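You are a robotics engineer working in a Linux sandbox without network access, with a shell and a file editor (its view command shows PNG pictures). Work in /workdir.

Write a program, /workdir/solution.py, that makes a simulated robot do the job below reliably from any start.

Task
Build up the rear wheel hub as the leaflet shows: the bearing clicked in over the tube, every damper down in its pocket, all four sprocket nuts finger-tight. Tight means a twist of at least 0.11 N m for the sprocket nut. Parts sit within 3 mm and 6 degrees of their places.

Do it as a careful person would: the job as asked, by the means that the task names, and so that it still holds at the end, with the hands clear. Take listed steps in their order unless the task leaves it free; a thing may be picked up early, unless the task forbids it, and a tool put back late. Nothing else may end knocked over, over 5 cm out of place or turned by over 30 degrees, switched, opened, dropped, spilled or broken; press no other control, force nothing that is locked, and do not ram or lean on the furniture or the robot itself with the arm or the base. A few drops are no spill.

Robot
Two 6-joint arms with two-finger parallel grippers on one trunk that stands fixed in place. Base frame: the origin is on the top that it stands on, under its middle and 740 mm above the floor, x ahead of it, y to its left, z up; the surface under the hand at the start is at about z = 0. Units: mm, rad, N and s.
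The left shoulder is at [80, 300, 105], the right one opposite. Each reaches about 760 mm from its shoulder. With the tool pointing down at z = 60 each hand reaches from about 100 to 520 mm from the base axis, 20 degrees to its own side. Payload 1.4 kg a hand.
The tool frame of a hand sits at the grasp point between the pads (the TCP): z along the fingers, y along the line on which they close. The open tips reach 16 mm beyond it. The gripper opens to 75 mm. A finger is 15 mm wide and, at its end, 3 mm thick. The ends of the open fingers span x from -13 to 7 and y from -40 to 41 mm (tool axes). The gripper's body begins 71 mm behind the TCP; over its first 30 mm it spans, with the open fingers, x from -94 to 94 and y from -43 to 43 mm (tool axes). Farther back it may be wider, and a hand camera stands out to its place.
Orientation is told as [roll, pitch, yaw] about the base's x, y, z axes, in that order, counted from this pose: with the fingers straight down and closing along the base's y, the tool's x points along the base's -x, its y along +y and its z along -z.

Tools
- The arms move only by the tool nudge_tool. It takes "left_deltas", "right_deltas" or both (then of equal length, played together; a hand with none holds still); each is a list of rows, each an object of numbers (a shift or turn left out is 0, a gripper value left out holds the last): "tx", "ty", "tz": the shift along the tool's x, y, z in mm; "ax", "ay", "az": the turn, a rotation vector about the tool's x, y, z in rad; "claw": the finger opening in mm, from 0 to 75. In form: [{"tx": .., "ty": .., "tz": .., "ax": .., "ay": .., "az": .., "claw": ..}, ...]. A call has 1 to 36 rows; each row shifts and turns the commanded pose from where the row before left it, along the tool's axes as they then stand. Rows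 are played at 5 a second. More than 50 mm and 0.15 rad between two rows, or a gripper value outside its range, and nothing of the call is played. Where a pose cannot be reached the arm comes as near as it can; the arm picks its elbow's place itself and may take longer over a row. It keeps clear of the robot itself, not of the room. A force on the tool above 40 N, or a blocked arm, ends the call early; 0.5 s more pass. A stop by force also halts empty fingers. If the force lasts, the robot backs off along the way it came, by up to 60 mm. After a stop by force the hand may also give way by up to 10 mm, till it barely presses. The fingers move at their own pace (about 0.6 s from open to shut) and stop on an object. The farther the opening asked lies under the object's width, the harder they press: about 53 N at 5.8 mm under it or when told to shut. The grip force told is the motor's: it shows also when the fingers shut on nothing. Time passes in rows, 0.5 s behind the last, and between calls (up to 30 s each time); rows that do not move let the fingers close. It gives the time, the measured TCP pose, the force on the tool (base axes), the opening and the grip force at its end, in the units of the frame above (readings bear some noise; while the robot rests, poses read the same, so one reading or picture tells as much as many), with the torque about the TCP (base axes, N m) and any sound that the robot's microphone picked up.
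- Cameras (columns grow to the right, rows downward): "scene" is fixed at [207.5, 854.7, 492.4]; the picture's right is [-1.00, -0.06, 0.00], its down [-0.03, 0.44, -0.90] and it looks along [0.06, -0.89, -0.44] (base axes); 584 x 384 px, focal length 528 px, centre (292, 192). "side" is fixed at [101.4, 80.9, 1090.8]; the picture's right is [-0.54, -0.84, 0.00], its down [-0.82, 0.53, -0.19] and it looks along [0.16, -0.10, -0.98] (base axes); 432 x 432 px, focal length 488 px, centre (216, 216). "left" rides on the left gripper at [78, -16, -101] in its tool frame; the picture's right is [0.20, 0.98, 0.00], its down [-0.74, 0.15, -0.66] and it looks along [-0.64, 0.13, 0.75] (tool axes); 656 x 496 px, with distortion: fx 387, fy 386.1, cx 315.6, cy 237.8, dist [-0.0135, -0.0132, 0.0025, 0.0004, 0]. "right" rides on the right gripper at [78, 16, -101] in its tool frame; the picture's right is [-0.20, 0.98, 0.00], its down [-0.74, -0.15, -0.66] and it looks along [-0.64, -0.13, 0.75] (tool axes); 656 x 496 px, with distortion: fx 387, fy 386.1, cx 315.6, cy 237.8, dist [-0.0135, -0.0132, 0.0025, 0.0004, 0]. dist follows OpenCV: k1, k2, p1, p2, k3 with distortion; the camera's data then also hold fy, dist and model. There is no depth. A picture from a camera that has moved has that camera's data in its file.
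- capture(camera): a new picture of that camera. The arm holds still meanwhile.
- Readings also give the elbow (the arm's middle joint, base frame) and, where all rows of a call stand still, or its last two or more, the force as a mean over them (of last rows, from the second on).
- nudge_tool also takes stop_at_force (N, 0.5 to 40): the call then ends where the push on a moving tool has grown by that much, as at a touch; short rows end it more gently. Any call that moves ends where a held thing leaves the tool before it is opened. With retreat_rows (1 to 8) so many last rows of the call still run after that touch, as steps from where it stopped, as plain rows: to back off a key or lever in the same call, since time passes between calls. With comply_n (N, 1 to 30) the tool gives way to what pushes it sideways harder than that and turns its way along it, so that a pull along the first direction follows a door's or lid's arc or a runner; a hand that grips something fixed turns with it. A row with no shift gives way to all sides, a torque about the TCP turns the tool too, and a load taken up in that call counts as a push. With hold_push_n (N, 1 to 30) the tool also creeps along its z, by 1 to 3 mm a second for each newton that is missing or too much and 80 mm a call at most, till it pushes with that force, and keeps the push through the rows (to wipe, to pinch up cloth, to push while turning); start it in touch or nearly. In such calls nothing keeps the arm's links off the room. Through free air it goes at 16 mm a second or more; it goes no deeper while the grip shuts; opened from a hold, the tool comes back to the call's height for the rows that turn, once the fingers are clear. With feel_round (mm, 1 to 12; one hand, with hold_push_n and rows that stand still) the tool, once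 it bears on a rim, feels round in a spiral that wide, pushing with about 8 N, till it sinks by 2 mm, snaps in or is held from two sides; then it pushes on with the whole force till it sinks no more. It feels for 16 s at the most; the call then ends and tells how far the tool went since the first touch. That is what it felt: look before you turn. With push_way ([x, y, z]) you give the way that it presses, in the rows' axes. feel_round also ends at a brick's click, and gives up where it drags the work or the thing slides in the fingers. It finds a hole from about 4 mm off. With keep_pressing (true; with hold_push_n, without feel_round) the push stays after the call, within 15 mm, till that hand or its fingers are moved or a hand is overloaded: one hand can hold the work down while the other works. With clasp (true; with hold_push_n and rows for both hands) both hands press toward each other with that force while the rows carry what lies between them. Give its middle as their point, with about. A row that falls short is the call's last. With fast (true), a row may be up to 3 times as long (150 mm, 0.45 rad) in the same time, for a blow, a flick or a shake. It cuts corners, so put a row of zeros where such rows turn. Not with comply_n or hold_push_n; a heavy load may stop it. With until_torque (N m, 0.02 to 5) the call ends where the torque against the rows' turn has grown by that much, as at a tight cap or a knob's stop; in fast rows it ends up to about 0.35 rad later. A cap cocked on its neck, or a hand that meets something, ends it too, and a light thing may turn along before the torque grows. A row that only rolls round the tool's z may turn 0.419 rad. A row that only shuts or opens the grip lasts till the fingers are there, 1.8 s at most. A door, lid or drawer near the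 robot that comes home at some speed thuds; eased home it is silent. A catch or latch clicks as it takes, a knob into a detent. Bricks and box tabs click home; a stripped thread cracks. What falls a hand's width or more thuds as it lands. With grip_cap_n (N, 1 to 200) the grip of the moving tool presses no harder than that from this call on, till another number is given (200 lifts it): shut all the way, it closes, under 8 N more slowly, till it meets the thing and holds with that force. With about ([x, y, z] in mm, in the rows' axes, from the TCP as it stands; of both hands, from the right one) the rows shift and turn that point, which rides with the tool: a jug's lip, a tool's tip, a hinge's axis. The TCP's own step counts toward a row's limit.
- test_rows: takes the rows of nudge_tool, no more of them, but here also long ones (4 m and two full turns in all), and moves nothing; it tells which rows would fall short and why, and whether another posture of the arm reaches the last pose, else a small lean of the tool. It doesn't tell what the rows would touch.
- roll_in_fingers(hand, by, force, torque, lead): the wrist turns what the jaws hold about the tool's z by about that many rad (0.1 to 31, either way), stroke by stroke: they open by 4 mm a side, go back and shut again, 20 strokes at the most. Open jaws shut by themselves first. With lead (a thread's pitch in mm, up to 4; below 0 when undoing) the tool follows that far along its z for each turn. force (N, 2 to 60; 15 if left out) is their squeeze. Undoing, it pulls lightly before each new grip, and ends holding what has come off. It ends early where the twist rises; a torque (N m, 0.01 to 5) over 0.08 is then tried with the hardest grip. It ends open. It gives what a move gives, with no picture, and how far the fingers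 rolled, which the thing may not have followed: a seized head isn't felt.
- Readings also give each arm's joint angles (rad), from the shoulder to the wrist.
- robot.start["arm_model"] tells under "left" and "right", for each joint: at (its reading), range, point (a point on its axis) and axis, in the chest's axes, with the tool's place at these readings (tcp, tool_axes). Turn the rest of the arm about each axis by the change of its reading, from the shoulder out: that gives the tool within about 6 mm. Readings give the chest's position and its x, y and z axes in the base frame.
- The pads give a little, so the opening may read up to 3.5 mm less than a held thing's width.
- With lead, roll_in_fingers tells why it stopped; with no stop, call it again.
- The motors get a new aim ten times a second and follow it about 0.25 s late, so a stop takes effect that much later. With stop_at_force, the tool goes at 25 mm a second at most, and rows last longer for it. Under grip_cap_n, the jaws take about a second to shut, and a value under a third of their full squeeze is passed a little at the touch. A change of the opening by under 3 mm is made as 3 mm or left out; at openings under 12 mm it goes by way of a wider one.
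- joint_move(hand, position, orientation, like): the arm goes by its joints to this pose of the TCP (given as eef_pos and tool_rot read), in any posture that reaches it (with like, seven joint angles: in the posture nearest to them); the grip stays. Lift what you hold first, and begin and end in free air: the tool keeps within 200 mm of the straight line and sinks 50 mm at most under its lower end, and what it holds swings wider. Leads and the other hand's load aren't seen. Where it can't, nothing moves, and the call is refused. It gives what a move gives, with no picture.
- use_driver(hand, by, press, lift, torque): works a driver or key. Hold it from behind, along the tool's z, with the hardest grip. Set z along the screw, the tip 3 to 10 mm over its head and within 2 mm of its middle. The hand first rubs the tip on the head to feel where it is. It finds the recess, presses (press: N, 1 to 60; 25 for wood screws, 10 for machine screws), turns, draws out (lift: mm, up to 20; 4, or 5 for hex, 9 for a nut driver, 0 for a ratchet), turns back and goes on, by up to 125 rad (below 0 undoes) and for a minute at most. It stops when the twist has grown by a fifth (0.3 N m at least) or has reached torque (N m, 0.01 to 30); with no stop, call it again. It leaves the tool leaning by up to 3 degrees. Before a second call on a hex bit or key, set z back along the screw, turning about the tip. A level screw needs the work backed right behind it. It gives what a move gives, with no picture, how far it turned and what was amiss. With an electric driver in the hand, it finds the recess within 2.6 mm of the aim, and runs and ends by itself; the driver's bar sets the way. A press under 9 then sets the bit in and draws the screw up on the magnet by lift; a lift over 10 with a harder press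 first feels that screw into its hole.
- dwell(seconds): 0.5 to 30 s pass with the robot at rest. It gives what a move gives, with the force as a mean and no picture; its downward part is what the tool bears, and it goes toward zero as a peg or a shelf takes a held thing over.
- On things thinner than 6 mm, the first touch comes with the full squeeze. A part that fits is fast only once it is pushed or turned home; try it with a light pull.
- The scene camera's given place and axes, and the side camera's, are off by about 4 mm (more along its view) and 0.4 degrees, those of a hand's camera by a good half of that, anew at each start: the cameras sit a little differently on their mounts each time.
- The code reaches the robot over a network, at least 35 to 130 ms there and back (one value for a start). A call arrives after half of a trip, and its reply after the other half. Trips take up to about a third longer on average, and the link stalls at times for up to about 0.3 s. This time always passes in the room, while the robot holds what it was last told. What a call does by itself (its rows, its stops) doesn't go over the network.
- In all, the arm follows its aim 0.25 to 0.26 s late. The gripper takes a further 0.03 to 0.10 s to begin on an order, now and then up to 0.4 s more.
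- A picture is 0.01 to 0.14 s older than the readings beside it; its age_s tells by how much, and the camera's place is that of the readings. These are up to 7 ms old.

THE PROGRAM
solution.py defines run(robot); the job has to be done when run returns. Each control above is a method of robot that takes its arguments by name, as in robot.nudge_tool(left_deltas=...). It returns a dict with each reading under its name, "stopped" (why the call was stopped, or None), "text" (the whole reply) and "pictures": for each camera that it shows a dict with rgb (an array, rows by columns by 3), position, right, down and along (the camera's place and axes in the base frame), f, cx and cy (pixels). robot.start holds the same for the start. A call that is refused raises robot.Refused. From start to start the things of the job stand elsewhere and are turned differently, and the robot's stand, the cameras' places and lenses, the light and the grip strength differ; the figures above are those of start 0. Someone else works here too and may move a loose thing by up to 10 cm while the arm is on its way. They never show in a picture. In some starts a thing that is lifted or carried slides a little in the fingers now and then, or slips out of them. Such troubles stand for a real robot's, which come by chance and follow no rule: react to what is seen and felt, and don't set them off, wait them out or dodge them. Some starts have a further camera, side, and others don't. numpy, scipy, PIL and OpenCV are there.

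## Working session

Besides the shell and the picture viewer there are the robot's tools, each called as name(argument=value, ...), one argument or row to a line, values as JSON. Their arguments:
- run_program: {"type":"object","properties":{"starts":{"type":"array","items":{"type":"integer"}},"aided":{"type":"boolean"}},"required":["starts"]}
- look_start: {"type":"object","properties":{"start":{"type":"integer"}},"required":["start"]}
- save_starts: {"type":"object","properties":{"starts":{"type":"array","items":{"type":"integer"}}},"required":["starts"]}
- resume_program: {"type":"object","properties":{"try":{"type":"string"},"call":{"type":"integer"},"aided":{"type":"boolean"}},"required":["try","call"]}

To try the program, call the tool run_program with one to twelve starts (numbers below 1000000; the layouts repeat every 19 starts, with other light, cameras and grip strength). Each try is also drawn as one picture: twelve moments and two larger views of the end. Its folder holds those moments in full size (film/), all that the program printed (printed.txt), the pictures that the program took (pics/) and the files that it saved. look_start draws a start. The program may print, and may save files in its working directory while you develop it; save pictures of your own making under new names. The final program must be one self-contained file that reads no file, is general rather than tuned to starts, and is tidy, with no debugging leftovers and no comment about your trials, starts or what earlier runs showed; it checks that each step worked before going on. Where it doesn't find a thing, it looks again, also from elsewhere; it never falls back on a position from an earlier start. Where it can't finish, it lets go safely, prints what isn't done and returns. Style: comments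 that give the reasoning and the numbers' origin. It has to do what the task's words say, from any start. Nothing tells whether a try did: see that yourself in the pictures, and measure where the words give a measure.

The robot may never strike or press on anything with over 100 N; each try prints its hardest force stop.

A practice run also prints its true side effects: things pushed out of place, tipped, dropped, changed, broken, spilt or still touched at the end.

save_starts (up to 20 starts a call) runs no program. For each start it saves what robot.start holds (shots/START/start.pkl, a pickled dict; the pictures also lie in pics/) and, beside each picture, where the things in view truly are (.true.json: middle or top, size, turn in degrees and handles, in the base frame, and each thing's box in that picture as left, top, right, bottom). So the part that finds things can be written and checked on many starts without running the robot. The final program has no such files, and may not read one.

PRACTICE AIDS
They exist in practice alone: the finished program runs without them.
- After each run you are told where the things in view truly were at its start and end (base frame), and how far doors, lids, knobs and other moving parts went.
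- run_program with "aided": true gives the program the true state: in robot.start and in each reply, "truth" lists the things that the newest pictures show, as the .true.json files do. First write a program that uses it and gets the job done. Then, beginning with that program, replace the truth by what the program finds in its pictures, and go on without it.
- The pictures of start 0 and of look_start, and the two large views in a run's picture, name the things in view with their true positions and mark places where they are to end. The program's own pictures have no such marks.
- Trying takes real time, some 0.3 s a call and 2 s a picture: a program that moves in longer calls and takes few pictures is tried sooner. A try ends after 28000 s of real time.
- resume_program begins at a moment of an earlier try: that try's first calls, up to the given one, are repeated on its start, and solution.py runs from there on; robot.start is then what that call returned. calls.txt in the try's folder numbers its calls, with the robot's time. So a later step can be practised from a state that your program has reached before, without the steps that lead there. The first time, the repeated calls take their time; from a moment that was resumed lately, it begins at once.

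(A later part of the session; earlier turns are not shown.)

```bash
cd /workdir && cat src/70_*.py
```

```text
# ---------------------------------------------------------------- going about and looking

# Joint angles of the right arm from which its camera covers its half of the table; mirrored for the left.
SURVEY = np.array([[-0.1, -0.2, 1.76, 1.4, -0.42, 1.86], [0.12, -0.46, 1.98, 1.41, -0.45, 1.93],
                   [0.06, -0.33, 1.89, 1.41, 0.46, -1.03], [0.64, 0.39, 1.14, 1.12, 0.47, -1.77],
                   [0.71, 0.24, 1.29, 1.32, 0.45, -1.88], [0.0, -0.74, 1.97, 1.41, 0.17, -1.19],
                   [-0.35, -0.55, 2.02, 1.41, 0.46, -1.76]])
PARK = np.array([-0.35, -0.55, 1.9, 1.4, 0, 0])
LOOKOUT_RANGE = [-0.9, -0.8, 0.6, 0.8, -0.6, -1.95], [1.3, 0.9, 2.3, 1.47, 0.6, 1.95]
CELLS = np.array([[x, y, BOARD_TOP] for x in range(130, 551, 35) for y in range(-520, 521, 40)])  # the table within reach
FLEX = 0.3  # the joints give 2.2 N/mm and the links 7 N/mm: for each mm of lag that is read, the links bend by this


class Stuck(Exception):
    """The job can't be finished."""


def own(arm, q):
    return q * [-arm.side, 1, 1, 1, -arm.side, -arm.side]


def in_axes(pose, spread):
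    """The covariance in world axes of six deviations about and along a pose's own axes."""
    axes = np.kron(np.eye(2), pose[:3, :3])
    return axes @ np.diag(np.square(spread)) @ axes.T


def closeness(eyes, points):
    """From 0 to 1. A nut is plain to see from within 260 mm and 40 degrees of straight above."""
    distance = np.linalg.norm(points - eyes, axis=-1)
    return np.minimum(1, 260 / distance) ** 3 * np.minimum(1, (eyes - points)[..., 2] / distance / 0.75) ** 2


def sharpness(view, points):
    """How well a view shows each point and 20 mm around it, from 0 to 1."""
    return view.shows(points[:, None] + ring_points(20, 0, 6)).mean(1) ** 2 * closeness(place(view.pose), points)


class Eyes:
    """Knows what is where, and keeps that up to date."""

    def __init__(self, robot):
        self.room, self.arms = Room(), [Arm(robot, "right"), Arm(robot, "left")]
        self.samples = {}  # a view of each arm with its fingers open
        self.lost = []  # things that weren't where they were expected
        self.ghosts = []  # parts that seemed to be there from afar, and weren't from near

    # ---- going about

    def travel(self, arm, goal, opening=None):
        for other in self.arms:
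            if other is not arm:
                self.park(other)
        self.go(arm, goal, opening)

    def go(self, arm, goal, opening=None):
        for corners in self.room.routes(arm, goal, max(arm.opening, opening or 0)):
            path = np.vstack([arm.goal, arm.filled(corners), goal])
            arm.trim = np.zeros(6)
            if arm.can_play(path):
                arm.play(path, None if opening is None else {max(0, len(path) - 4): opening})
                return arm.find_command()
        raise Trouble("the %s hand has no clear way" % arm.name)

    def park(self, arm):
        if np.abs(arm.goal - own(arm, PARK)).max() > 0.05:
            self.go(arm, own(arm, PARK))

    # ---- finding things

    def survey(self, wanted):
        """Calibrates both arms, and finds everything. Until then the hands stay over 150 mm up."""
        room, views = self.room, []
        for arm in self.arms:
            arm.play(arm.filled([own(arm, PARK)]), {0: OPEN})
        for swing in (0.0, 0.12, -0.12):
            for arm in self.arms:
                for q in own(arm, SURVEY + [swing, 0, 0, 0, 0, 0]):
                    arm.play(arm.filled([q]))
                    views.append(arm.look())
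                arm.play(arm.filled([own(arm, PARK)]))
                arm.fingers, self.samples[arm] = find_fingers(arm, [view.picture for view in views[-len(SURVEY):]]), views[-1]
            landmarks = calibrate(Calibration(self.arms), views)
            if len(landmarks) == 4:
                break
        else:
            raise Stuck("the board, the hub, the carrier and the sprocket aren't all to be seen")
        room.furnish(landmarks)
        room.things += filter(None, [find_leaflet([view.behind(room.besides()) for view in views], room.board)])
        wanted = [kind for kind in wanted if kind in RESTS]
        room.things += find_parts(views, views, room.board, room.mat, room.besides(), wanted)
        note([(thing.kind.name, thing.middle.round(), int(tilt_of(thing.pose) / DEG)) for thing in room.things])
        self.seek(list((Counter(wanted) - Counter(thing.kind for thing in room.things)).elements()), views=views)

    def look_out(self, points, need, screens):
        """Takes a free hand to where its camera shows the most of the points that need a look."""
        options = []
        for arm in (arm for arm in self.arms if not arm.held):
            q = own(arm, self.room.chance.uniform(*LOOKOUT_RANGE, (5000, 6)))
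            tools = arm.tool_at(q)
            # 105 mm clears what else lies about the table.
            q = q[(tools[:, 2, 3] > 105) & (tools[:, 2, 3] < 240) & (tools[:, 2, 2] < -0.65) & (tools[:, 0, 3] > 120)]
            cameras = arm.camera_at(q)
            x, y, z = np.moveaxis(apply(inverse(cameras), points), -1, 0)
            merit = ((np.abs(x) < 0.65 * z) & (np.abs(y + 0.2 * z) < 0.3 * z)) * closeness(place(cameras)[:, None], points) @ need
            q = q[np.argsort(-merit)[:60]]
            for joints in q[self.room.clearance(arm, q, OPEN) > 25][:20]:
                options.append((sharpness(self.samples[arm].taken_from(joints).behind(screens), points) @ need, arm, joints))
        for _, arm, joints in sorted(options, key=lambda option: -option[0])[:6]:
            try:
                self.travel(arm, joints, OPEN)
                return arm.look()
            except Trouble:
                if arm.reply["stopped"]:
                    raise
        raise Trouble("there is no place to look from")

    def look_at(self, point):
        """A view of a point on the assembly, from where a hand is if that will do."""
        for arm in self.arms:
            view = self.samples[arm].taken_from(arm.joints).behind([])
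            if arm.opening > 70 and view.framed(view.pixels(point[None]))[0] and np.linalg.norm(place(view.pose) - point) < 250:
                return arm.look()
        return self.look_out(point[None], np.ones(1), self.room.besides(*self.room.assembly))

    def seek(self, wanted, near=None, views=()):
        """Looks from ever new places until a thing of each wanted kind is found, first around a point."""
        room, wanted, views = self.room, list(wanted), list(views)
        need = np.ones(len(CELLS)) if near is None else 0.02 + np.exp(-(np.linalg.norm((CELLS - near)[:, :2], axis=1) / 110) ** 2)
        base_lost = room.base.kind in wanted
        for view in views if wanted else []:
            need *= 1 - 0.8 * sharpness(view.behind(room.besides()), CELLS)
        for look in range(22):
            if not wanted:
                break
            known = room.besides(*(room.assembly if base_lost else []))
            view = self.look_out(CELLS, need, known).behind(known)
            views.append(view)
            need *= 1 - 0.85 * sharpness(view, CELLS)
            levels = [room.base.level] if base_lost else [BOARD_TOP, FEET[SPROCKET], 0.0]
            found = [big_thing_in(view, kind, levels) for kind in wanted if kind not in RESTS]
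            # One miss from near may be the near view's fault; two at one place aren't, unless the part is nowhere else.
            ghosts = [ghost for ghost in self.ghosts if sum(np.linalg.norm(ghost.middle - other.middle) < 12 for other in self.ghosts) > 1]
            ghosts = ghosts if look < 8 else []
            small = [kind for kind in wanted if kind in RESTS]
            found += find_parts([view], views[-6:], room.board, room.mat, known + ghosts, small, True) if small else []
            note("  seek", [kind.name for kind in wanted], view.arm.name, place(view.pose).round(), [(one.kind.name, one.middle.round(), int(tilt_of(one.pose) / DEG)) for one in found if one])
            note("view", view, *[one for one in found if one])
            for thing in filter(None, found):
                wanted.remove(thing.kind)
                if thing.kind is room.base.kind:
                    room.move_assembly(aligned(thing.kind, thing.pose, room.base.pose))
                else:
                    room.things.append(thing)

    def lose(self, thing, why):
        """Marks a thing to be sought, and gives the step up for now."""
        self.lost.append(thing)
        if thing is not self.room.base:
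            self.room.things.remove(thing)
        raise Trouble("the %s %s" % (thing.kind.name, why))

    # ---- seeing from near

    def see_part(self, part, view):
        """Brings a loose part's pose up to date."""
        kind, shape, board = part.kind, part.kind.shape, self.room.board
        view.behind(self.room.besides(part))
        if kind in RESTS:
            seen = polished([part], [view], board)
            if not seen or seen.contrast < 0.66:
                # Some sides of a part show few edges, so what was seen from other sides isn't given up lightly.
                other = polished(sightings_at(view, part.middle, [kind], board, True)[:2], [view], board)
                note("   other", seen and (round(seen.score), round(seen.contrast, 2)), other and (round(other.score), round(other.contrast, 2), int(tilt_of(other.pose) / DEG)))
                seen = other if not seen or other and other.score > 1.3 * max(seen.score, 0) + 10 else seen
            note("  see", kind.name, seen and (round(seen.score), round(seen.contrast, 2), seen.flat, difference(seen.pose, part.pose) * [57, 57, 57, 1, 1, 1], "z", seen.pose[2, 3]))
            note("view", view, seen or part)
            if not seen or seen.contrast < 0.46 or not looks_like(kind, seen.pose, view):
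                self.ghosts.append(part)
                self.lose(part, "isn't where it was")
            part.pose, part.flat = seen.pose, seen.flat
        else:
            expected, give = (levelled(part.pose, part.level), 0.003) if part.flat else (part.pose, 0.05)
            fit = Fit(shape, slid(shape, part.pose, view, 14, 1.5)[1], [view], [give, give, 0.05, 5, 5, 1.5], (4, 3, 2, 2), expected)
            note("  see", kind.name, fit.share, fit.count, difference(fit.pose, part.pose) * [57, 57, 57, 1, 1, 1])
            note("view", view, Thing(kind, fit.pose))
            if fit.share < 0.55:
                self.lose(part, "isn't where it was")
            part.pose = fit.pose

    def see_held(self, plan, view, doubt=0.6):
        """Brings the pose of the part in the fingers up to date. It may have tipped about the pads, or slid.

        doubt: 1 just after the grasp, and less later, or the picture's bias in distance would add up.
        """
        arm, part, shape = plan.arm, plan.part, plan.part.kind.shape
        view.behind(self.room.assembly)

        def fitted(tips, reach, spread):
            poses = [view.tool @ about(plan.grip.pad, turn(Y, tip * DEG)) @ arm.hold for tip in tips]
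            starts = [slid(shape, pose, view, reach, reach / 16 + 0.5, level=False)[1] for pose in poses]
            return likeliest(shape, starts, view, in_axes(view.tool, spread), poses)

        fit = fitted([0], 8, [0.02, 0.05, 0.05, 2 * doubt, 0.55, 0.7 * doubt])
        if fit.contrast < 0.62 or fit.share < 0.5:
            wide = fitted([0, -5, 5, -10, 10, -17, 17, -26, 26], 24, [0.05, 0.08, 0.1, 3, 1, 2.5])
            note("  wide", round(fit.share, 2), round(fit.score), round(fit.contrast, 2), "->", round(wide.share, 2), round(wide.score), round(wide.contrast, 2))
            fit = wide if wide.score > 1.2 * fit.score + 10 and wide.contrast > min(0.6, fit.contrast + 0.15) else fit
        note("  held", part.kind.name, round(fit.share, 2), round(fit.score), round(fit.contrast, 2), difference(inverse(view.tool) @ fit.pose, arm.hold) * [57, 57, 57, 1, 1, 1], arm.opening)
        note("view", view, Thing(part.kind, fit.pose))
        if fit.contrast < (0.35 if shape.dark else 0.42):
            raise Trouble("the %s doesn't show in the fingers" % part.kind.name)
        part.pose, arm.hold = fit.pose, rigid(inverse(view.tool) @ fit.pose)

    def fit_base(self, view, flex=0.0):
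        """Where the base shows. flex: how far the arm is bent up by a touch, which its readings don't tell."""
        room, base = self.room, self.room.base
        view.behind(room.besides(*room.assembly[:room.assembly.index(base) + 1]))
        expected = shift(z=-flex) @ levelled(base.pose, base.level)
        give, shape, last = 0.003 + 0.008 * abs(flex), base.kind.shape, shift(z=-flex) @ base.pose
        # A carrier in the fingers hides nearly all of the hub; what little shows can't tell that it has gone.
        plain = len(view.edges_of(shape, last)) > 24
        for reach in (8, 24) if plain else (2,):
            start = slid(shape, last, view, reach, reach / 16 + 0.5)[1]
            fit = Fit(shape, start, [view], [give, give, 0.03, 3, 3, 0.7 + abs(flex)], (4, 3, 2, 2), expected)
            note("  base", base.kind.name, round(fit.share, 2), round(fit.count), difference(fit.pose, levelled(base.pose, base.level)) * [57, 57, 57, 1, 1, 1])
            note("view", view, Thing(base.kind, fit.pose))
            if fit.share > 0.5 and fit.count > 4:
                return fit.pose
        if plain:
            self.lose(base, "isn't where it was")
        return last

    def see_base(self, view):
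        self.room.move_assembly(self.fit_base(view))

    def see_seated(self, plan):
        """Finds a part in its seat: how far above home it stands, and its tilt. Both are None if it doesn't show."""
        part, seat, shape = plan.part, plan.seat, plan.part.kind.shape
        view = self.look_at(apply(self.room.base.pose @ plan.end, part.kind.middle * [1, 1, 0]))
        self.see_base(view)
        view.behind(self.room.besides(part))
        home = self.room.base.pose @ shift(z=-seat.depth) @ plan.end
        fit = likeliest(shape, list(shift(z=np.arange(0, seat.depth + 1, 2.5)) @ home), view, [0.02, 0.02, 0.03, 0.6, 0.6, 2])
        if fit.contrast < 0.6 or fit.share < 0.55:
            middle = apply(home, part.kind.middle)
            cocked = [slid(shape, shift(z=high) @ about(middle, turn(axis, tilt * DEG)) @ home, view, 8, 1.5)[1]
                      for high in (0.3 * seat.depth, 0.7 * seat.depth) for tilt in (8, 18) for axis in ring_points(1, 0, 8)]
            free = likeliest(shape, cocked, view, [0.1, 0.1, 0.05, 2, 2, 3])
            note("  cocked?", round(fit.share, 2), round(fit.score), round(fit.contrast, 2), "->", round(free.share, 2), round(free.score), round(free.contrast, 2))
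            fit = free if free.score > 1.3 * fit.score + 15 else fit
        high, tilt = (apply(fit.pose, part.kind.middle) - apply(home, part.kind.middle))[2], tilt_of(inverse(home) @ fit.pose)
        note("  seated", part.kind.name, round(fit.share, 2), round(fit.score), round(fit.contrast, 2), "high", float(high), "tilt", float(tilt / DEG), difference(fit.pose, home)[3:5])
        note("view", view, Thing(part.kind, fit.pose))
        if fit.contrast < 0.5:
            return None, None
        part.pose = fit.pose
        return high, tilt

    def nut_depth(self, plan, guess):
        """How far a nut has gone down its stud, or None. On the stud's axis the picture tells it to 0.2 mm."""
        view = plan.arm.look()
        self.see_base(view)
        mouth = self.room.base.pose @ plan.end
        poses = [mouth @ shift(z=-guess - more) @ turn(Z, yaw * DEG) for more in (-2, -0.7, 0.7, 2) for yaw in (0, 20, 40)]
        fit = likeliest(NUT.shape, poses, view.behind([]), [0.01, 0.01, 0.2, 0.2, 0.2, 1.5])
        depth = place(mouth)[2] - place(fit.pose)[2]
        note("  nut depth", float(depth), "guess", float(guess), round(fit.share, 2), round(fit.contrast, 2), plan.arm.opening, plan.arm.twist)
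        note("view", view, Thing(NUT, fit.pose))
        return depth if fit.contrast > 0.56 else None
```

```bash
cd /workdir && sed -n 1,250p src/80_*.py
```

```text
# ---------------------------------------------------------------- the job

ORDER = [TUBE, BEARING] + 4 * [DAMPER] + [CARRIER, SPROCKET] + 4 * [NUT] + [COLLAR]  # as the leaflet numbers them
PITCH = 1.25  # of the M8 studs
NUT_CLEAR, NUT_LIGHT = 21.0, 10.5  # openings: 3 mm off its corners, and some 20 N on its flats


class Job(Eyes):
    def __init__(self, robot):
        super().__init__(robot)
        self.planner, self.to_do, self.plan = Planner(self.room, self.arms), list(ORDER), None

    def build(self):
        self.survey(ORDER)
        note("save", self, "survey")
        self.go_on()

    def go_on(self):
        while self.to_do:
            self.mount(self.to_do[0])
            self.to_do.pop(0)
            note("save", self, "left%d" % len(self.to_do))

    def mount(self, kind):
        """Gets one part from the table into its place. After a trouble it goes on from wherever the part then is."""
        self.plan, troubled, failures = None, False, 0
        self.planner.failures.clear()
        for _ in range(16):
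            try:
                if troubled:
                    self.recover()
                troubled = False
                if not (self.plan and (self.plan.arm.held or self.plan.part in self.room.assembly)):
                    self.plan, failures = self.choose(kind), 0
                    self.take(self.plan)
                if self.plan.arm.held:
                    self.plan = self.onward(self.plan, failures > 2)
                    if not self.plan.seats:
                        self.put_down(self.plan)
                        continue
                    (self.start_nut if kind is NUT else self.insert)(self.plan)
                (self.screw if kind is NUT else self.secure)(self.plan)
                return
            except Trouble as trouble:
                note("TROUBLE", trouble)
                troubled, failures = True, failures + 1
                if self.plan:
                    self.planner.failures[self.plan.arm, self.plan.grip] += 1
        raise Stuck("the %s won't get into its place" % kind.name)

    def recover(self):
        """Gets the hands clear, finds out whether they still hold anything, and seeks what was lost."""
        for arm in self.arms:
            if np.abs(arm.goal - own(arm, PARK)).max() < 0.05 and not arm.held:
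                continue
            if arm.held in self.room.assembly:
                # A nut that has been turned on its stud would take the carrier along.
                self.let_go(arm, NUT_CLEAR)
            elif arm.held:
                arm.set_claw(0)
                if arm.opening < 0.55 * self.plan.grip.width:
                    arm.held.pose = arm.tool @ arm.hold
                    self.lost.append(arm.held)
                    self.room.things.remove(arm.held)
                    arm.held = None
            elif arm.reply[arm.name + "_gripper_force"] > 5:
                arm.set_claw(arm.opening + 10)
            arm.back_off(shift(z=25) @ arm.wanted if arm.held else arm.wanted @ shift(z=-25))
        while self.lost:
            self.seek([self.lost[-1].kind], self.lost[-1].middle)
            self.lost.pop()

    def give_up(self):
        """Puts down what a hand holds."""
        try:
            self.lost.clear()
            self.recover()
            if self.plan and self.plan.arm.held:
                self.put_down(self.onward(self.plan, True))
        except Trouble as trouble:
            print("could not put the part down:", trouble)

    def finish(self):
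        for arm in self.arms:
            try:
                self.park(arm)
            except Trouble as trouble:
                print("could not park:", trouble)

    # ---- choosing

    def choose(self, kind):
        room = self.room
        if not room.loose(kind):
            self.seek([kind])
        if not room.loose(kind):
            # It may have been taken for a part of another kind.
            room.things, self.ghosts = room.besides(*room.loose(*RESTS)), []
            self.seek([one for one in self.to_do if one in RESTS or one is kind])
        if not room.loose(kind):
            raise Stuck("no %s is to be found" % kind.name)
        plan = cheapest(filter(None, (self.planner.direct(part) for part in room.loose(kind))))
        # Beyond this cost a plan is at a joint's limit or within 2 mm of something.
        if not plan or plan.cost > 11:
            plan = cheapest(filter(None, [plan] + [self.planner.relayed(part) for part in room.loose(kind)]))
        if not plan:
            self.lose(room.loose(kind)[0], "can't be reached as it seems to lie")
        note("PLAN", kind.name, plan.part.middle.round(), int(tilt_of(plan.part.pose) / DEG), plan.arm.name, "lean", round(plan.grip.lean / DEG), "cost", float(plan.cost), plan.seats, apply(plan.end, kind.middle).round())
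        return plan

    def onward(self, plan, anew):
        """The plan for the part as the fingers really hold it. anew: it is to be put down and taken again."""
        arm, part, grip = plan.arm, plan.part, plan.grip
        held = plan.ending(0.0, plan.origin, False)  # back where it came from, unless there is a better place
        held.grip = grip.as_held(arm.hold)
        cost, mouth = self.planner.seating(arm, held.grip, part) if plan.seats and not anew else (np.inf, None)
        if np.isfinite(cost):
            plan = held.ending(cost, mouth, True)
        else:
            self.planner.failures[arm, grip] += plan.seats
            plan = self.planner.putting(part, [held]) or held
        plan.grip = grip
        note("  onward", plan.seats, float(cost), apply(plan.end, part.kind.middle).round(), int(tilt_of(plan.end) / DEG))
        return plan

    # ---- taking and putting down

    def take(self, plan):
        arm, grip, part = plan.arm, plan.grip, plan.part
        part.pose = part.pose @ plan.symmetry
        for _ in range(3):
            tool = part.pose @ grip.tool
            hover = arm.joints_for(tool @ shift(z=-HOVER))
            self.travel(arm, hover, OPEN if self.room.clearance(arm, hover, OPEN) > 5 else grip.opening)
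            self.see_part(part, arm.look())
            if not np.isfinite(self.planner.taking(arm, grip, part.pose[None], part)[0]):
                raise Trouble("the %s lies otherwise than it seemed" % part.kind.name)
            change = difference(part.pose @ grip.tool, tool)
            if np.linalg.norm(change[:3]) < 15 * DEG and np.linalg.norm(change[3:]) < 10:
                break
        tool = part.pose @ grip.tool
        path = arm.line(tool @ shift(z=-HOVER / 2))
        arm.play(np.vstack([path, path[-1], path[-1]]), {0: grip.opening})
        arm.settle()
        arm.glide(tool, 5.0)
        arm.settle()
        hold, plan.origin = inverse(arm.tool) @ part.pose, part.pose
        arm.set_claw(0)
        note("  took", part.kind.name, arm.opening, difference(arm.tool, tool) * [57, 57, 57, 1, 1, 1])
        if arm.opening < 3:
            self.ghosts.append(part)
            self.lose(part, "wasn't between the fingers")
        # The pads give by up to 3.5 mm; a nut held by its corners is 2 mm wider.
        if not -5 < arm.opening - grip.width < 3:
            raise Trouble("the fingers didn't close on the %s as they should" % part.kind.name)
        # Closing centres the part between the fingers.
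        arm.held, arm.hold = part, shift(y=place(inverse(grip.tool))[1] - place(hold)[1]) @ hold
        for each in self.arms:
            each.heard_click = False
        arm.back_off(shift(z=10) @ tool @ shift(z=12 - HOVER))
        self.see_held(plan, arm.look(), 1.0)

    def let_go(self, arm, opening):
        arm.held.pose, arm.held = arm.tool @ arm.hold, None
        arm.set_claw(opening)

    def put_down(self, plan):
        arm, part = plan.arm, plan.part
        tool = plan.end @ inverse(arm.hold)
        self.travel(arm, arm.joints_for(shift(z=25) @ tool))
        arm.glide(shift(z=9) @ tool, 8.0)
        arm.take_up_lag()
        # Heights are known to about 2 mm here, and the arm is soft.
        arm.glide(shift(z=-2.5) @ tool, 4.0)
        self.let_go(arm, plan.grip.opening)
        level = apply(plan.end, part.kind.points)[:, 2].min()
        attitude = turn(Z, yaw_of(plan.end)) if tilt_of(plan.end) < 50 * DEG else turn(rotvec(plan.end))
        part.pose = set_on(part.kind, attitude, *apply(plan.end, part.kind.middle)[:2], level)
        part.flat, part.level = True, part.pose[2, 3]
        arm.back_off(tool @ shift(z=-HOVER))

    # ---- getting a part into its seat

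    def tool_over(self, plan, height):
        """The tool's pose that holds the part so high over its mouth."""
        return self.room.base.pose @ shift(z=height) @ plan.end @ inverse(plan.arm.hold)

    def approach(self, plan):
        """Brings the held part to 3 mm over its mouth, by pictures that show both."""
        arm = plan.arm
        self.travel(arm, lifted(arm.joints_for(self.tool_over(plan, OVER_MOUTH)), 0.05))
        for heights in ([OVER_MOUTH, 3.0], None):
            view = arm.look()
            self.see_held(plan, view)
            self.see_base(view)
            arm.take_up_lag()
            if heights:
                arm.play(np.vstack([arm.line(self.tool_over(plan, heights[0])), arm.joints_for(self.tool_over(plan, heights[1]))]))
        note("  trim", arm.trim[3:])

    def peck(self, arm, last, aim, depth):
        """Lifts the part off the last aim, if any, and lowers it to depth below a new one."""
        rise = [] if last is None else [arm.line(shift(z=7) @ last, 5.0), arm.joints_for(shift(z=7) @ aim)]
        arm.play(np.vstack(rise + [arm.joints_for(shift(z=np.r_[3, 3, np.linspace(0.5, -depth, 4)]) @ aim)]))

    def offset(self, plan, view):
        """The step from the mouth to the held part's foot, while that may be touching."""
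        foot = shift(*plan.part.kind.middle[:2])
        base = self.fit_base(view, FLEX * plan.arm.lag)
        return difference(view.tool @ plan.arm.hold @ foot, base @ plan.end @ foot)

    def standing(self, plan, least):
        """That step, from a new picture. least: how deep a part must seem to be to count as having entered."""
        arm, kind, view = plan.arm, plan.part.kind, plan.arm.look()
        self.see_held(plan, view)
        step = self.offset(plan, view)
        if arm.lag > 2 and kind in (TUBE, BEARING, COLLAR, NUT) and -step[5] < min(least, 8):
            # The picture tells a small part's distance to 2 mm only. But one that is held up stands on the mouth or its chamfer.
            ray = place(plan.part.pose) - place(view.pose)
            fix = ray / ray[2] * (np.clip(step[5], 0 if kind is NUT else -0.7, 0) - step[5])
            arm.hold, step[3:] = inverse(view.tool) @ shift(*fix) @ view.tool @ arm.hold, step[3:] + fix
            note("   by ray", fix)
        note("   stands", step * [57, 57, 57, 1, 1, 1], "lag", float(arm.lag), arm.reply[arm.name + "_contact_force"])
        if tilt_of(inverse(self.room.base.pose @ plan.end) @ arm.wanted @ arm.hold) > 4.5 * DEG:
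            raise Trouble("the %s has tipped in the fingers" % kind.name)
        return step

    def turn_held(self, arm, angles, sink=0.0):
        """Turns the held part about its upright middle line, as far as the joints allow."""
        axis = apply(arm.wanted @ arm.hold, arm.held.kind.middle)
        path = arm.joints_for(shift(z=-sink) @ about(axis, turn(Z, angles)) @ arm.wanted)
        able = joint_room(path) > 0.02
        arm.play(path[able] if able.any() else arm.goal[None])

    def corrected(self, plan, aim, step):
        """The next aim. A fifth of the miss is left, since part of it is chance."""
        kind = plan.part.kind
        yaw = -0.7 * step[2] if kind in (DAMPER, CARRIER, SPROCKET) else 0.0
        rise = self.tool_over(plan, 0)[2, 3] - aim[2, 3]
        return shift(*-0.8 * step[3:5], rise) @ about(apply(aim @ plan.arm.hold, kind.middle), turn(Z, yaw)) @ aim

    def insert(self, plan):
        """Each move ends up to a millimetre off, more than most seats allow. So it pecks, looks and corrects."""
        arm, seat = plan.arm, plan.seat
        twist = seat.twist * np.array([1, 2, 3, 2, 1, 0, -1, -2, -3, -2, -1, 0]) / 3
        self.approach(plan)
        last, aim = None, self.tool_over(plan, 0)
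        for _ in range(8):
            for stage, (depth, least) in enumerate(seat.stages):
                if stage:
```

```bash
cd /workdir && sed -n 251,470p src/80_*.py; cat dev/record.py dev/e6.py
```

```text
                    arm.glide(shift(z=-depth) @ aim, 3.0)
                else:
                    self.peck(arm, last, aim, depth)
                step = self.standing(plan, least)
                if -step[5] < least and np.linalg.norm(step[3:5]) < 2.2:
                    # Turned to and fro on a rim, a part rolls toward the hole's middle.
                    self.turn_held(arm, twist)
                    step = self.standing(plan, least)
                if -step[5] < least:
                    break
            else:
                self.room.assembly.append(plan.part)
                self.let_go(arm, plan.grip.width + 7)
                self.withdraw(arm, seat.entry + OVER_MOUTH)
                return
            last, aim = aim, self.corrected(plan, aim, step)
        raise Trouble("the %s doesn't go in" % plan.part.kind.name)

    def withdraw(self, arm, height):
        arm.back_off(shift(z=height) @ arm.wanted)
        arm.play(arm.filled([lifted(arm.goal, 0.08)] * 3), {0: OPEN})

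    # ---- getting it home

    def secure(self, plan):
        """Makes sure that the part has gone home."""
        plan.part.pose = self.room.base.pose @ shift(z=-plan.seat.depth) @ plan.end
        # Black parts, and the tube deep in its bore, show too badly in their seats.
        (self.secure_by_feel if plan.part.kind in (TUBE, DAMPER, COLLAR) else self.secure_by_sight)(plan)
        self.take_as_home(plan)

    def secure_by_feel(self, plan):
        high = plan.seat.depth - plan.seat.enough
        for beyond in (8, 12, 15):
            high = self.press(plan, high, beyond)
            if high < -5:
                self.room.assembly.remove(plan.part)
                self.lose(plan.part, "isn't in its seat")
            if high < 1.8:
                return
        raise Stuck("the %s is stuck short of its place" % plan.part.kind.name)

    def secure_by_sight(self, plan):
        part, felt = plan.part, None
        for presses in range(3):
            high, tilt = self.see_seated(plan)
            if part.kind is BEARING:
                # Before its click it stands 2.2 mm high, so without the sound the picture must be clear about it.
                clicked = any(arm.heard_click for arm in self.arms)
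                home = clicked and (high or 0) < 2.5 or presses > 0 and high is not None and high < 0.6
            else:
                home = high is not None and high < 1.8 and tilt < 3.5 * DEG or felt is not None and abs(felt) < 1.8
            if home:
                return
            if presses == 2 or high is not None and tilt > 7 * DEG:
                break
            felt = self.press(plan, plan.seat.depth - plan.seat.enough if high is None else high, 21 if part.kind is BEARING else 8)
        self.room.assembly.remove(part)
        part.flat = False
        raise Trouble("the %s is stuck short of its place" % part.kind.name)

    def take_as_home(self, plan):
        room, part, below = self.room, plan.part, self.room.base
        part.pose = below.pose @ shift(z=-plan.seat.depth) @ plan.end
        if part.kind is CARRIER:
            room.base, part.level = part, below.level + place(plan.end)[2] - plan.seat.depth
        elif part.kind is SPROCKET:
            room.things.remove(part)
            room.assembly.remove(part)
            below.kind = WHEEL

    def press(self, plan, high, beyond):
        """Pushes on a part's top with the fingertips. Returns how far above home they find it.

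        high: how far above home it may stand. beyond: by how many mm the command may pass the tips; each adds 1.7 N.
        """
        way = self.planner.pressing(plan)
        if not way:
            raise Trouble("the %s can't be pressed" % plan.part.kind.name)
        arm, tool, over = way.arm, way.end @ way.grip.tool, max(high, 0) + 6
        self.planner.failures[arm, way.grip] += 1
        self.travel(arm, lifted(arm.joints_for(shift(z=over) @ self.room.base.pose @ tool), 0.04), way.grip.opening)
        arm.glide(shift(z=over) @ self.room.base.pose @ tool, 6.0)
        self.see_base(arm.look())
        arm.take_up_lag()
        aim = self.room.base.pose @ tool
        arm.play(arm.joints_for(shift(z=[over, over]) @ aim))
        depth = min(beyond, 12) - max(high, 0)
        while True:
            arm.glide(shift(z=-depth) @ aim, 3.0)
            note("  press", float(depth), float(arm.lag), arm.reply[arm.name + "_contact_force"], arm.heard_click)
            if arm.heard_click or depth > beyond - 1 or arm.lag > beyond:
                break
            depth = min(depth + (3 if arm.lag > 4 else 8), beyond)
        view = arm.look()
        # The tips touch some 0.8 mm before their outline does.
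        high = place(view.tool)[2] - place(self.fit_base(view, FLEX * arm.lag) @ tool)[2] - 0.8
        note("  felt", float(high), way.arm.name, round(way.grip.lean / DEG))
        self.withdraw(arm, depth + over)
        return high

    # ---- the nuts

    def start_nut(self, plan):
        """Stands the nut on its stud, where it drops by 4 mm if it is well centred, and starts its thread."""
        arm, seat = plan.arm, plan.seat
        self.approach(plan)
        last, aim = None, self.tool_over(plan, 0)
        for _ in range(14):
            self.peck(arm, last, aim, seat.entry)
            step = self.standing(plan, seat.enough)
            if (-step[5] > seat.enough or np.linalg.norm(step[3:5]) < 1.5) and self.thread_takes(plan):
                return self.let_go(arm, NUT_CLEAR)
            last, aim = aim, self.corrected(plan, aim, step)
        raise Trouble("the nut doesn't take the thread")

    def thread_takes(self, plan):
        """Turns the nut under a push of some 8 N, and tells whether it then stays down under a pull of 10 N."""
        arm = plan.arm
        self.room.assembly.append(plan.part)
        self.turn_held(arm, -np.arange(1, 16) * 7 * DEG, np.clip(5 - arm.lag, 0, 3))
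        before = self.offset(plan, arm.look())
        note("   turned", before[3:], "lag", float(arm.lag))
        arm.glide(shift(z=arm.lag + 6) @ arm.wanted, 4.0)
        after = self.offset(plan, arm.look())
        note("   pulled", after[3:], "lag", float(arm.lag))
        if after[5] - before[5] < 1.8 and after[5] < -1.5:
            arm.glide(shift(z=-4) @ arm.wanted, 4.0)
            return True
        self.room.assembly.remove(plan.part)
        return False

    def screw(self, plan):
        """Runs the nut down in strokes, fast while it is well above the sprocket, and tightens it."""
        arm, grip, seat, nut = plan.arm, plan.grip, plan.seat, plan.part
        depth = np.clip(place(self.room.base.pose @ plan.end)[2] - place(nut.pose)[2], 2.5, seat.depth)
        onto = self.room.base.pose @ shift(z=-depth) @ plan.end @ grip.tool
        if np.linalg.norm(place(onto) - place(arm.wanted)) > 14:
            self.travel(arm, lifted(arm.joints_for(shift(z=16) @ onto), 0.03), NUT_CLEAR + 4)
            depth = self.nut_depth(plan, depth)
            if depth is None:
                self.room.assembly.remove(nut)
                self.lose(nut, "has come off its stud")
            onto = self.room.base.pose @ shift(z=-depth) @ plan.end @ grip.tool
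            arm.glide(shift(z=14) @ onto)
            arm.settle()
            arm.glide(onto, 4.0)
        arm.trim, free, gain = np.zeros(6), 0.04, 0.0
        for _ in range(22):
            seen = self.nut_depth(plan, depth + gain)
            stalled = gain > 0 and seen is not None and seen - depth < 0.3 * gain
            depth = depth + gain if seen is None else seen
            nut.pose = self.room.base.pose @ shift(z=-depth) @ plan.end
            here = nut.pose @ turn(Z, yaw_of(inverse(nut.pose) @ arm.wanted @ inverse(grip.tool)))
            able = able_turns(arm, grip, here, (0, -1), 0.035)
            back, fore = (np.cumprod(way).sum() * TURN_STEPS[1] for way in (able[:0:-1], able[1:]))
            if back + fore < 45 * DEG:
                raise Trouble("there is no room to turn the nut")
            # A light grip that meets the seat slips over the nut's corners; only a full one can tighten it.
            fast = depth < seat.depth - 0.7 and not stalled

            def turned(angles, lead, sink=0.0):
                return arm.joints_for(here @ shift(z=-sink - lead * (angles + back) / (2 * np.pi)) @ turn(Z, -angles) @ grip.tool)

            backs = np.linspace(0, -back, int(back / 0.4) + 2)[1:]
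            arm.play(np.vstack([arm.goal, turned(np.r_[backs, -back, -back], 0)]), {0: NUT_CLEAR, len(backs) + 2: NUT_LIGHT * fast}, fast=True)
            if arm.opening < (NUT_LIGHT + 0.6 if fast else 7):
                raise Trouble("the fingers have missed the nut")
            fores = np.linspace(-back, fore, int((back + fore) / (0.4 if fast else 0.12)) + 2)[1:]
            options = {"fast": True, "until_torque": 0.3} if fast else {"until_torque": 0.15}
            gain = PITCH * (back + fore) / (2 * np.pi)
            # One that stays at the top of its stud hasn't found the thread, and gets a push.
            if arm.play(turned(np.r_[fores, fore], PITCH, 4.0 * (stalled and depth < 7)), **options):
                free = np.clip(arm.twist, 0.02, 0.07) if fast else free
                note("  stroke", round(back / DEG), round(fore / DEG), fast, arm.opening, arm.twist)
            elif self.tighten(plan, free):
                depth = self.nut_depth(plan, seat.depth - 1)
                arm.set_claw(NUT_CLEAR)
                if depth is not None and depth < seat.depth - 1.5:
                    raise Trouble("the nut jams on its stud")
                nut.pose = self.room.base.pose @ shift(z=-seat.depth) @ plan.end
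                return self.withdraw(arm, 16)
        raise Trouble("the nut doesn't come tight")

    def tighten(self, plan, free):
        """Goes on in small steps, and tells whether the nut is tight. free: the twist that is read while it spins.

        The task asks for 0.11 N m. The wheel starts to turn along on its mat at about 0.3 N m.
        """
        arm, start, opening = plan.arm, self.fit_base(plan.arm.look()), plan.arm.opening
        for _ in range(7):
            axis = place(arm.wanted @ inverse(plan.grip.tool))
            path = arm.joints_for(about(axis, turn(Z, [-0.06, -0.06])) @ arm.wanted)
            if joint_room(path).min() < 0.0:
                return False
            arm.play(path)
            twist, along = arm.twist - free, -yaw_of(inverse(start) @ self.fit_base(arm.look()))
            note("  tighten", arm.twist, "free", free, "along", float(along / DEG), arm.opening)
            # A nut that forces the full grip apart, or drags the wheel round, won't take much more.
            if twist > 0.22 or twist > 0.14 and (arm.opening > opening + 0.6 or along > 3 * DEG):
                return True
            if along > 6 * DEG:
                break
        return False


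def run(robot):
    job = Job(robot)
    try:
        job.build()
    except (Stuck, Trouble) as trouble:
        job.give_up()
        print("stopped: %s. Not done: %s." % (trouble, ", ".join(kind.name for kind in job.to_do)))
    job.finish()


# ---- development only: records every call and reply
import pickle as _pickle, sys as _sys, time as _time, traceback as _traceback, io as _io, os as _os
_run = run
class _Recorder:
    def __init__(s, robot):
        s.robot, s.Refused, s.start = robot, robot.Refused, robot.start
        s.file = open('calls.pkl', 'wb'); s.n = 0; s.t0, s.troubles = _time.time(), 0; s.dump('start', {}, robot.start)
    def dump(s, name, kw, r):
        if isinstance(r, dict) and r.get('pictures'):
            r = dict(r, pictures={k: dict(p, rgb=cv2.imencode('.png', p['rgb'])[1]) for k, p in r['pictures'].items() if k in ('left', 'right')})
        _pickle.dump((name, kw, r), s.file); s.file.flush()
    def __getattr__(s, name):
        def call(**kw):
            if _time.time() - s.t0 > 4500 or s.troubles > 7: raise RuntimeError('watchdog')
            s.n += 1
            try: r = getattr(s.robot, name)(**kw)
            except s.Refused as e:
                s.dump(name, kw, 'REFUSED ' + str(e)); raise
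            s.dump(name, kw, r)
            extra = [l for l in r['text'].split('\n') if l and not l.startswith(('left_', 'right_', 'chest', 'time_s', 'every row', 'left joints', 'right joints', 'stops so far'))]
            if extra and name not in ('capture',): note('    >', name, ' / '.join(extra)[:400])
            return r
        return call
class _P(_pickle.Pickler):
    def persistent_id(s, o):
        if isinstance(o, Kind): return ('kind', o.name)
        if isinstance(o, Seat): return ('seat', [k.name for k, v in SEATS.items() if v is o][0])
        if type(o).__name__ in ('_Recorder', 'Replay'): return ('robot', 0)
        if isinstance(o, type) and globals().get(o.__name__) is o and o.__module__ == Kind.__module__: return ('class', o.__name__)
        if isinstance(o, HandView):
            return ('view', o.arm.name, o.joints, o.finger_solids, dict(o.picture, rgb=cv2.imencode('.png', o.picture['rgb'])[1].tobytes()), id(o))
def _save(job, name):
    with open(name + '.ck', 'wb') as f: _P(f).dump((_rec.n, job.__dict__))
    note('checkpoint', name)
def _load(path, robot, cls):
    views = {}
    class U(_pickle.Unpickler):
        def persistent_load(s, p):
            if p[0] == 'kind': return globals()[p[1].upper()]
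            if p[0] == 'robot': return robot
            if p[0] == 'seat': return SEATS[globals()[p[1].upper()]]
            if p[0] == 'class': return globals()[p[1]]
            if p[5] not in views:
                v = HandView.__new__(HandView); pic = dict(p[4], rgb=cv2.imdecode(np.frombuffer(p[4]['rgb'], np.uint8), 1))
                View.__init__(v, pic, None); v.arm, v.joints, v.finger_solids, v.picture = p[1], p[2], p[3], pic; views[p[5]] = v
            return views[p[5]]
    n, d = U(open(path, 'rb')).load(); job = cls.__new__(cls); job.__dict__.update(d)
    if robot is not None: robot.n = n
    for v in views.values(): v.arm = [a for a in job.arms if a.name == v.arm][0]; v.behind([])
    return job
_shots = {}
def _view(view, *things):
    sc = 2; key = _rec.n
    im = _shots.get(key)
    if im is None: _shots.clear(); im = _shots[key] = cv2.resize(view.rgb[:, :, ::-1], None, fx=sc, fy=sc, interpolation=cv2.INTER_CUBIC)
    for thing in things:
        E = carried(thing.pose, view.edges_of(thing.kind.shape, thing.pose))
        for u in (view.pixels(E[:, :3]) + .5) * sc - .5 if len(E) else []:
            cv2.circle(im, (int(u[0] * 16), int(u[1] * 16)), 14, (0, 0, 255) if thing.kind in RESTS else (0, 255, 0), -1, cv2.LINE_AA, 4)
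    cv2.imwrite('o%04d.jpg' % key, im[:780][::-1, ::-1], [cv2.IMWRITE_JPEG_QUALITY, 80])
def run(robot):
    global note, _rec
    _rec = rec = _Recorder(robot); log = open('log.txt', 'w'); t0 = _time.time()
    np.set_printoptions(suppress=True, linewidth=250, precision=2, legacy='1.25')
    def note(*a):
        if str(a[0]) == 'view': return _view(*a[1:])
        if str(a[0]) == 'TROUBLE': rec.troubles += 1
        if str(a[0]) == 'save': rec.troubles = 0; return _save(*a[1:])
        print('[%d %ds]' % (rec.n, _time.time() - t0), *[round(x, 2) if isinstance(x, float) else x for x in a], file=log, flush=True)
    try: _run(rec)
    except Exception:
        note(_traceback.format_exc()); print(_traceback.format_exc()[-120:])
    note('end')
class Done(Exception): pass
def _tilt(p):
    t=tilt_of(p.pose)/DEG
    return min(t,180-t) if p.kind in (TUBE,BEARING,COLLAR) else t
_Job=Job
class Job(_Job):
    def build(self):
        self.survey(ORDER); note("save",self,"survey")
        for kind in RESTS:
            try: self.mount(kind)
            except Done: note("save",self,kind.name)
            except Stuck as e: note("STUCK",e); self.give_up(); note("save",self,kind.name)
    def choose(self,kind):
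        room=self.room; loose=room.loose
        odd=[p for p in loose(kind) if _tilt(p)>8]
        if not odd:
            for p in loose(kind):
                if getattr(p,'moved',0):
                    p.moved=0; self.see_part(p,self.look_out(p.middle[None],np.ones(1),room.besides(p)))
                    if _tilt(p)>8: return self.choose(kind)
            raise Done
        room.loose=lambda *k: odd
        try: plan=super().choose(kind)
        finally: del room.loose
        plan.part.moved=1
        return plan
    def onward(self,plan,anew): return super().onward(plan,True)
```

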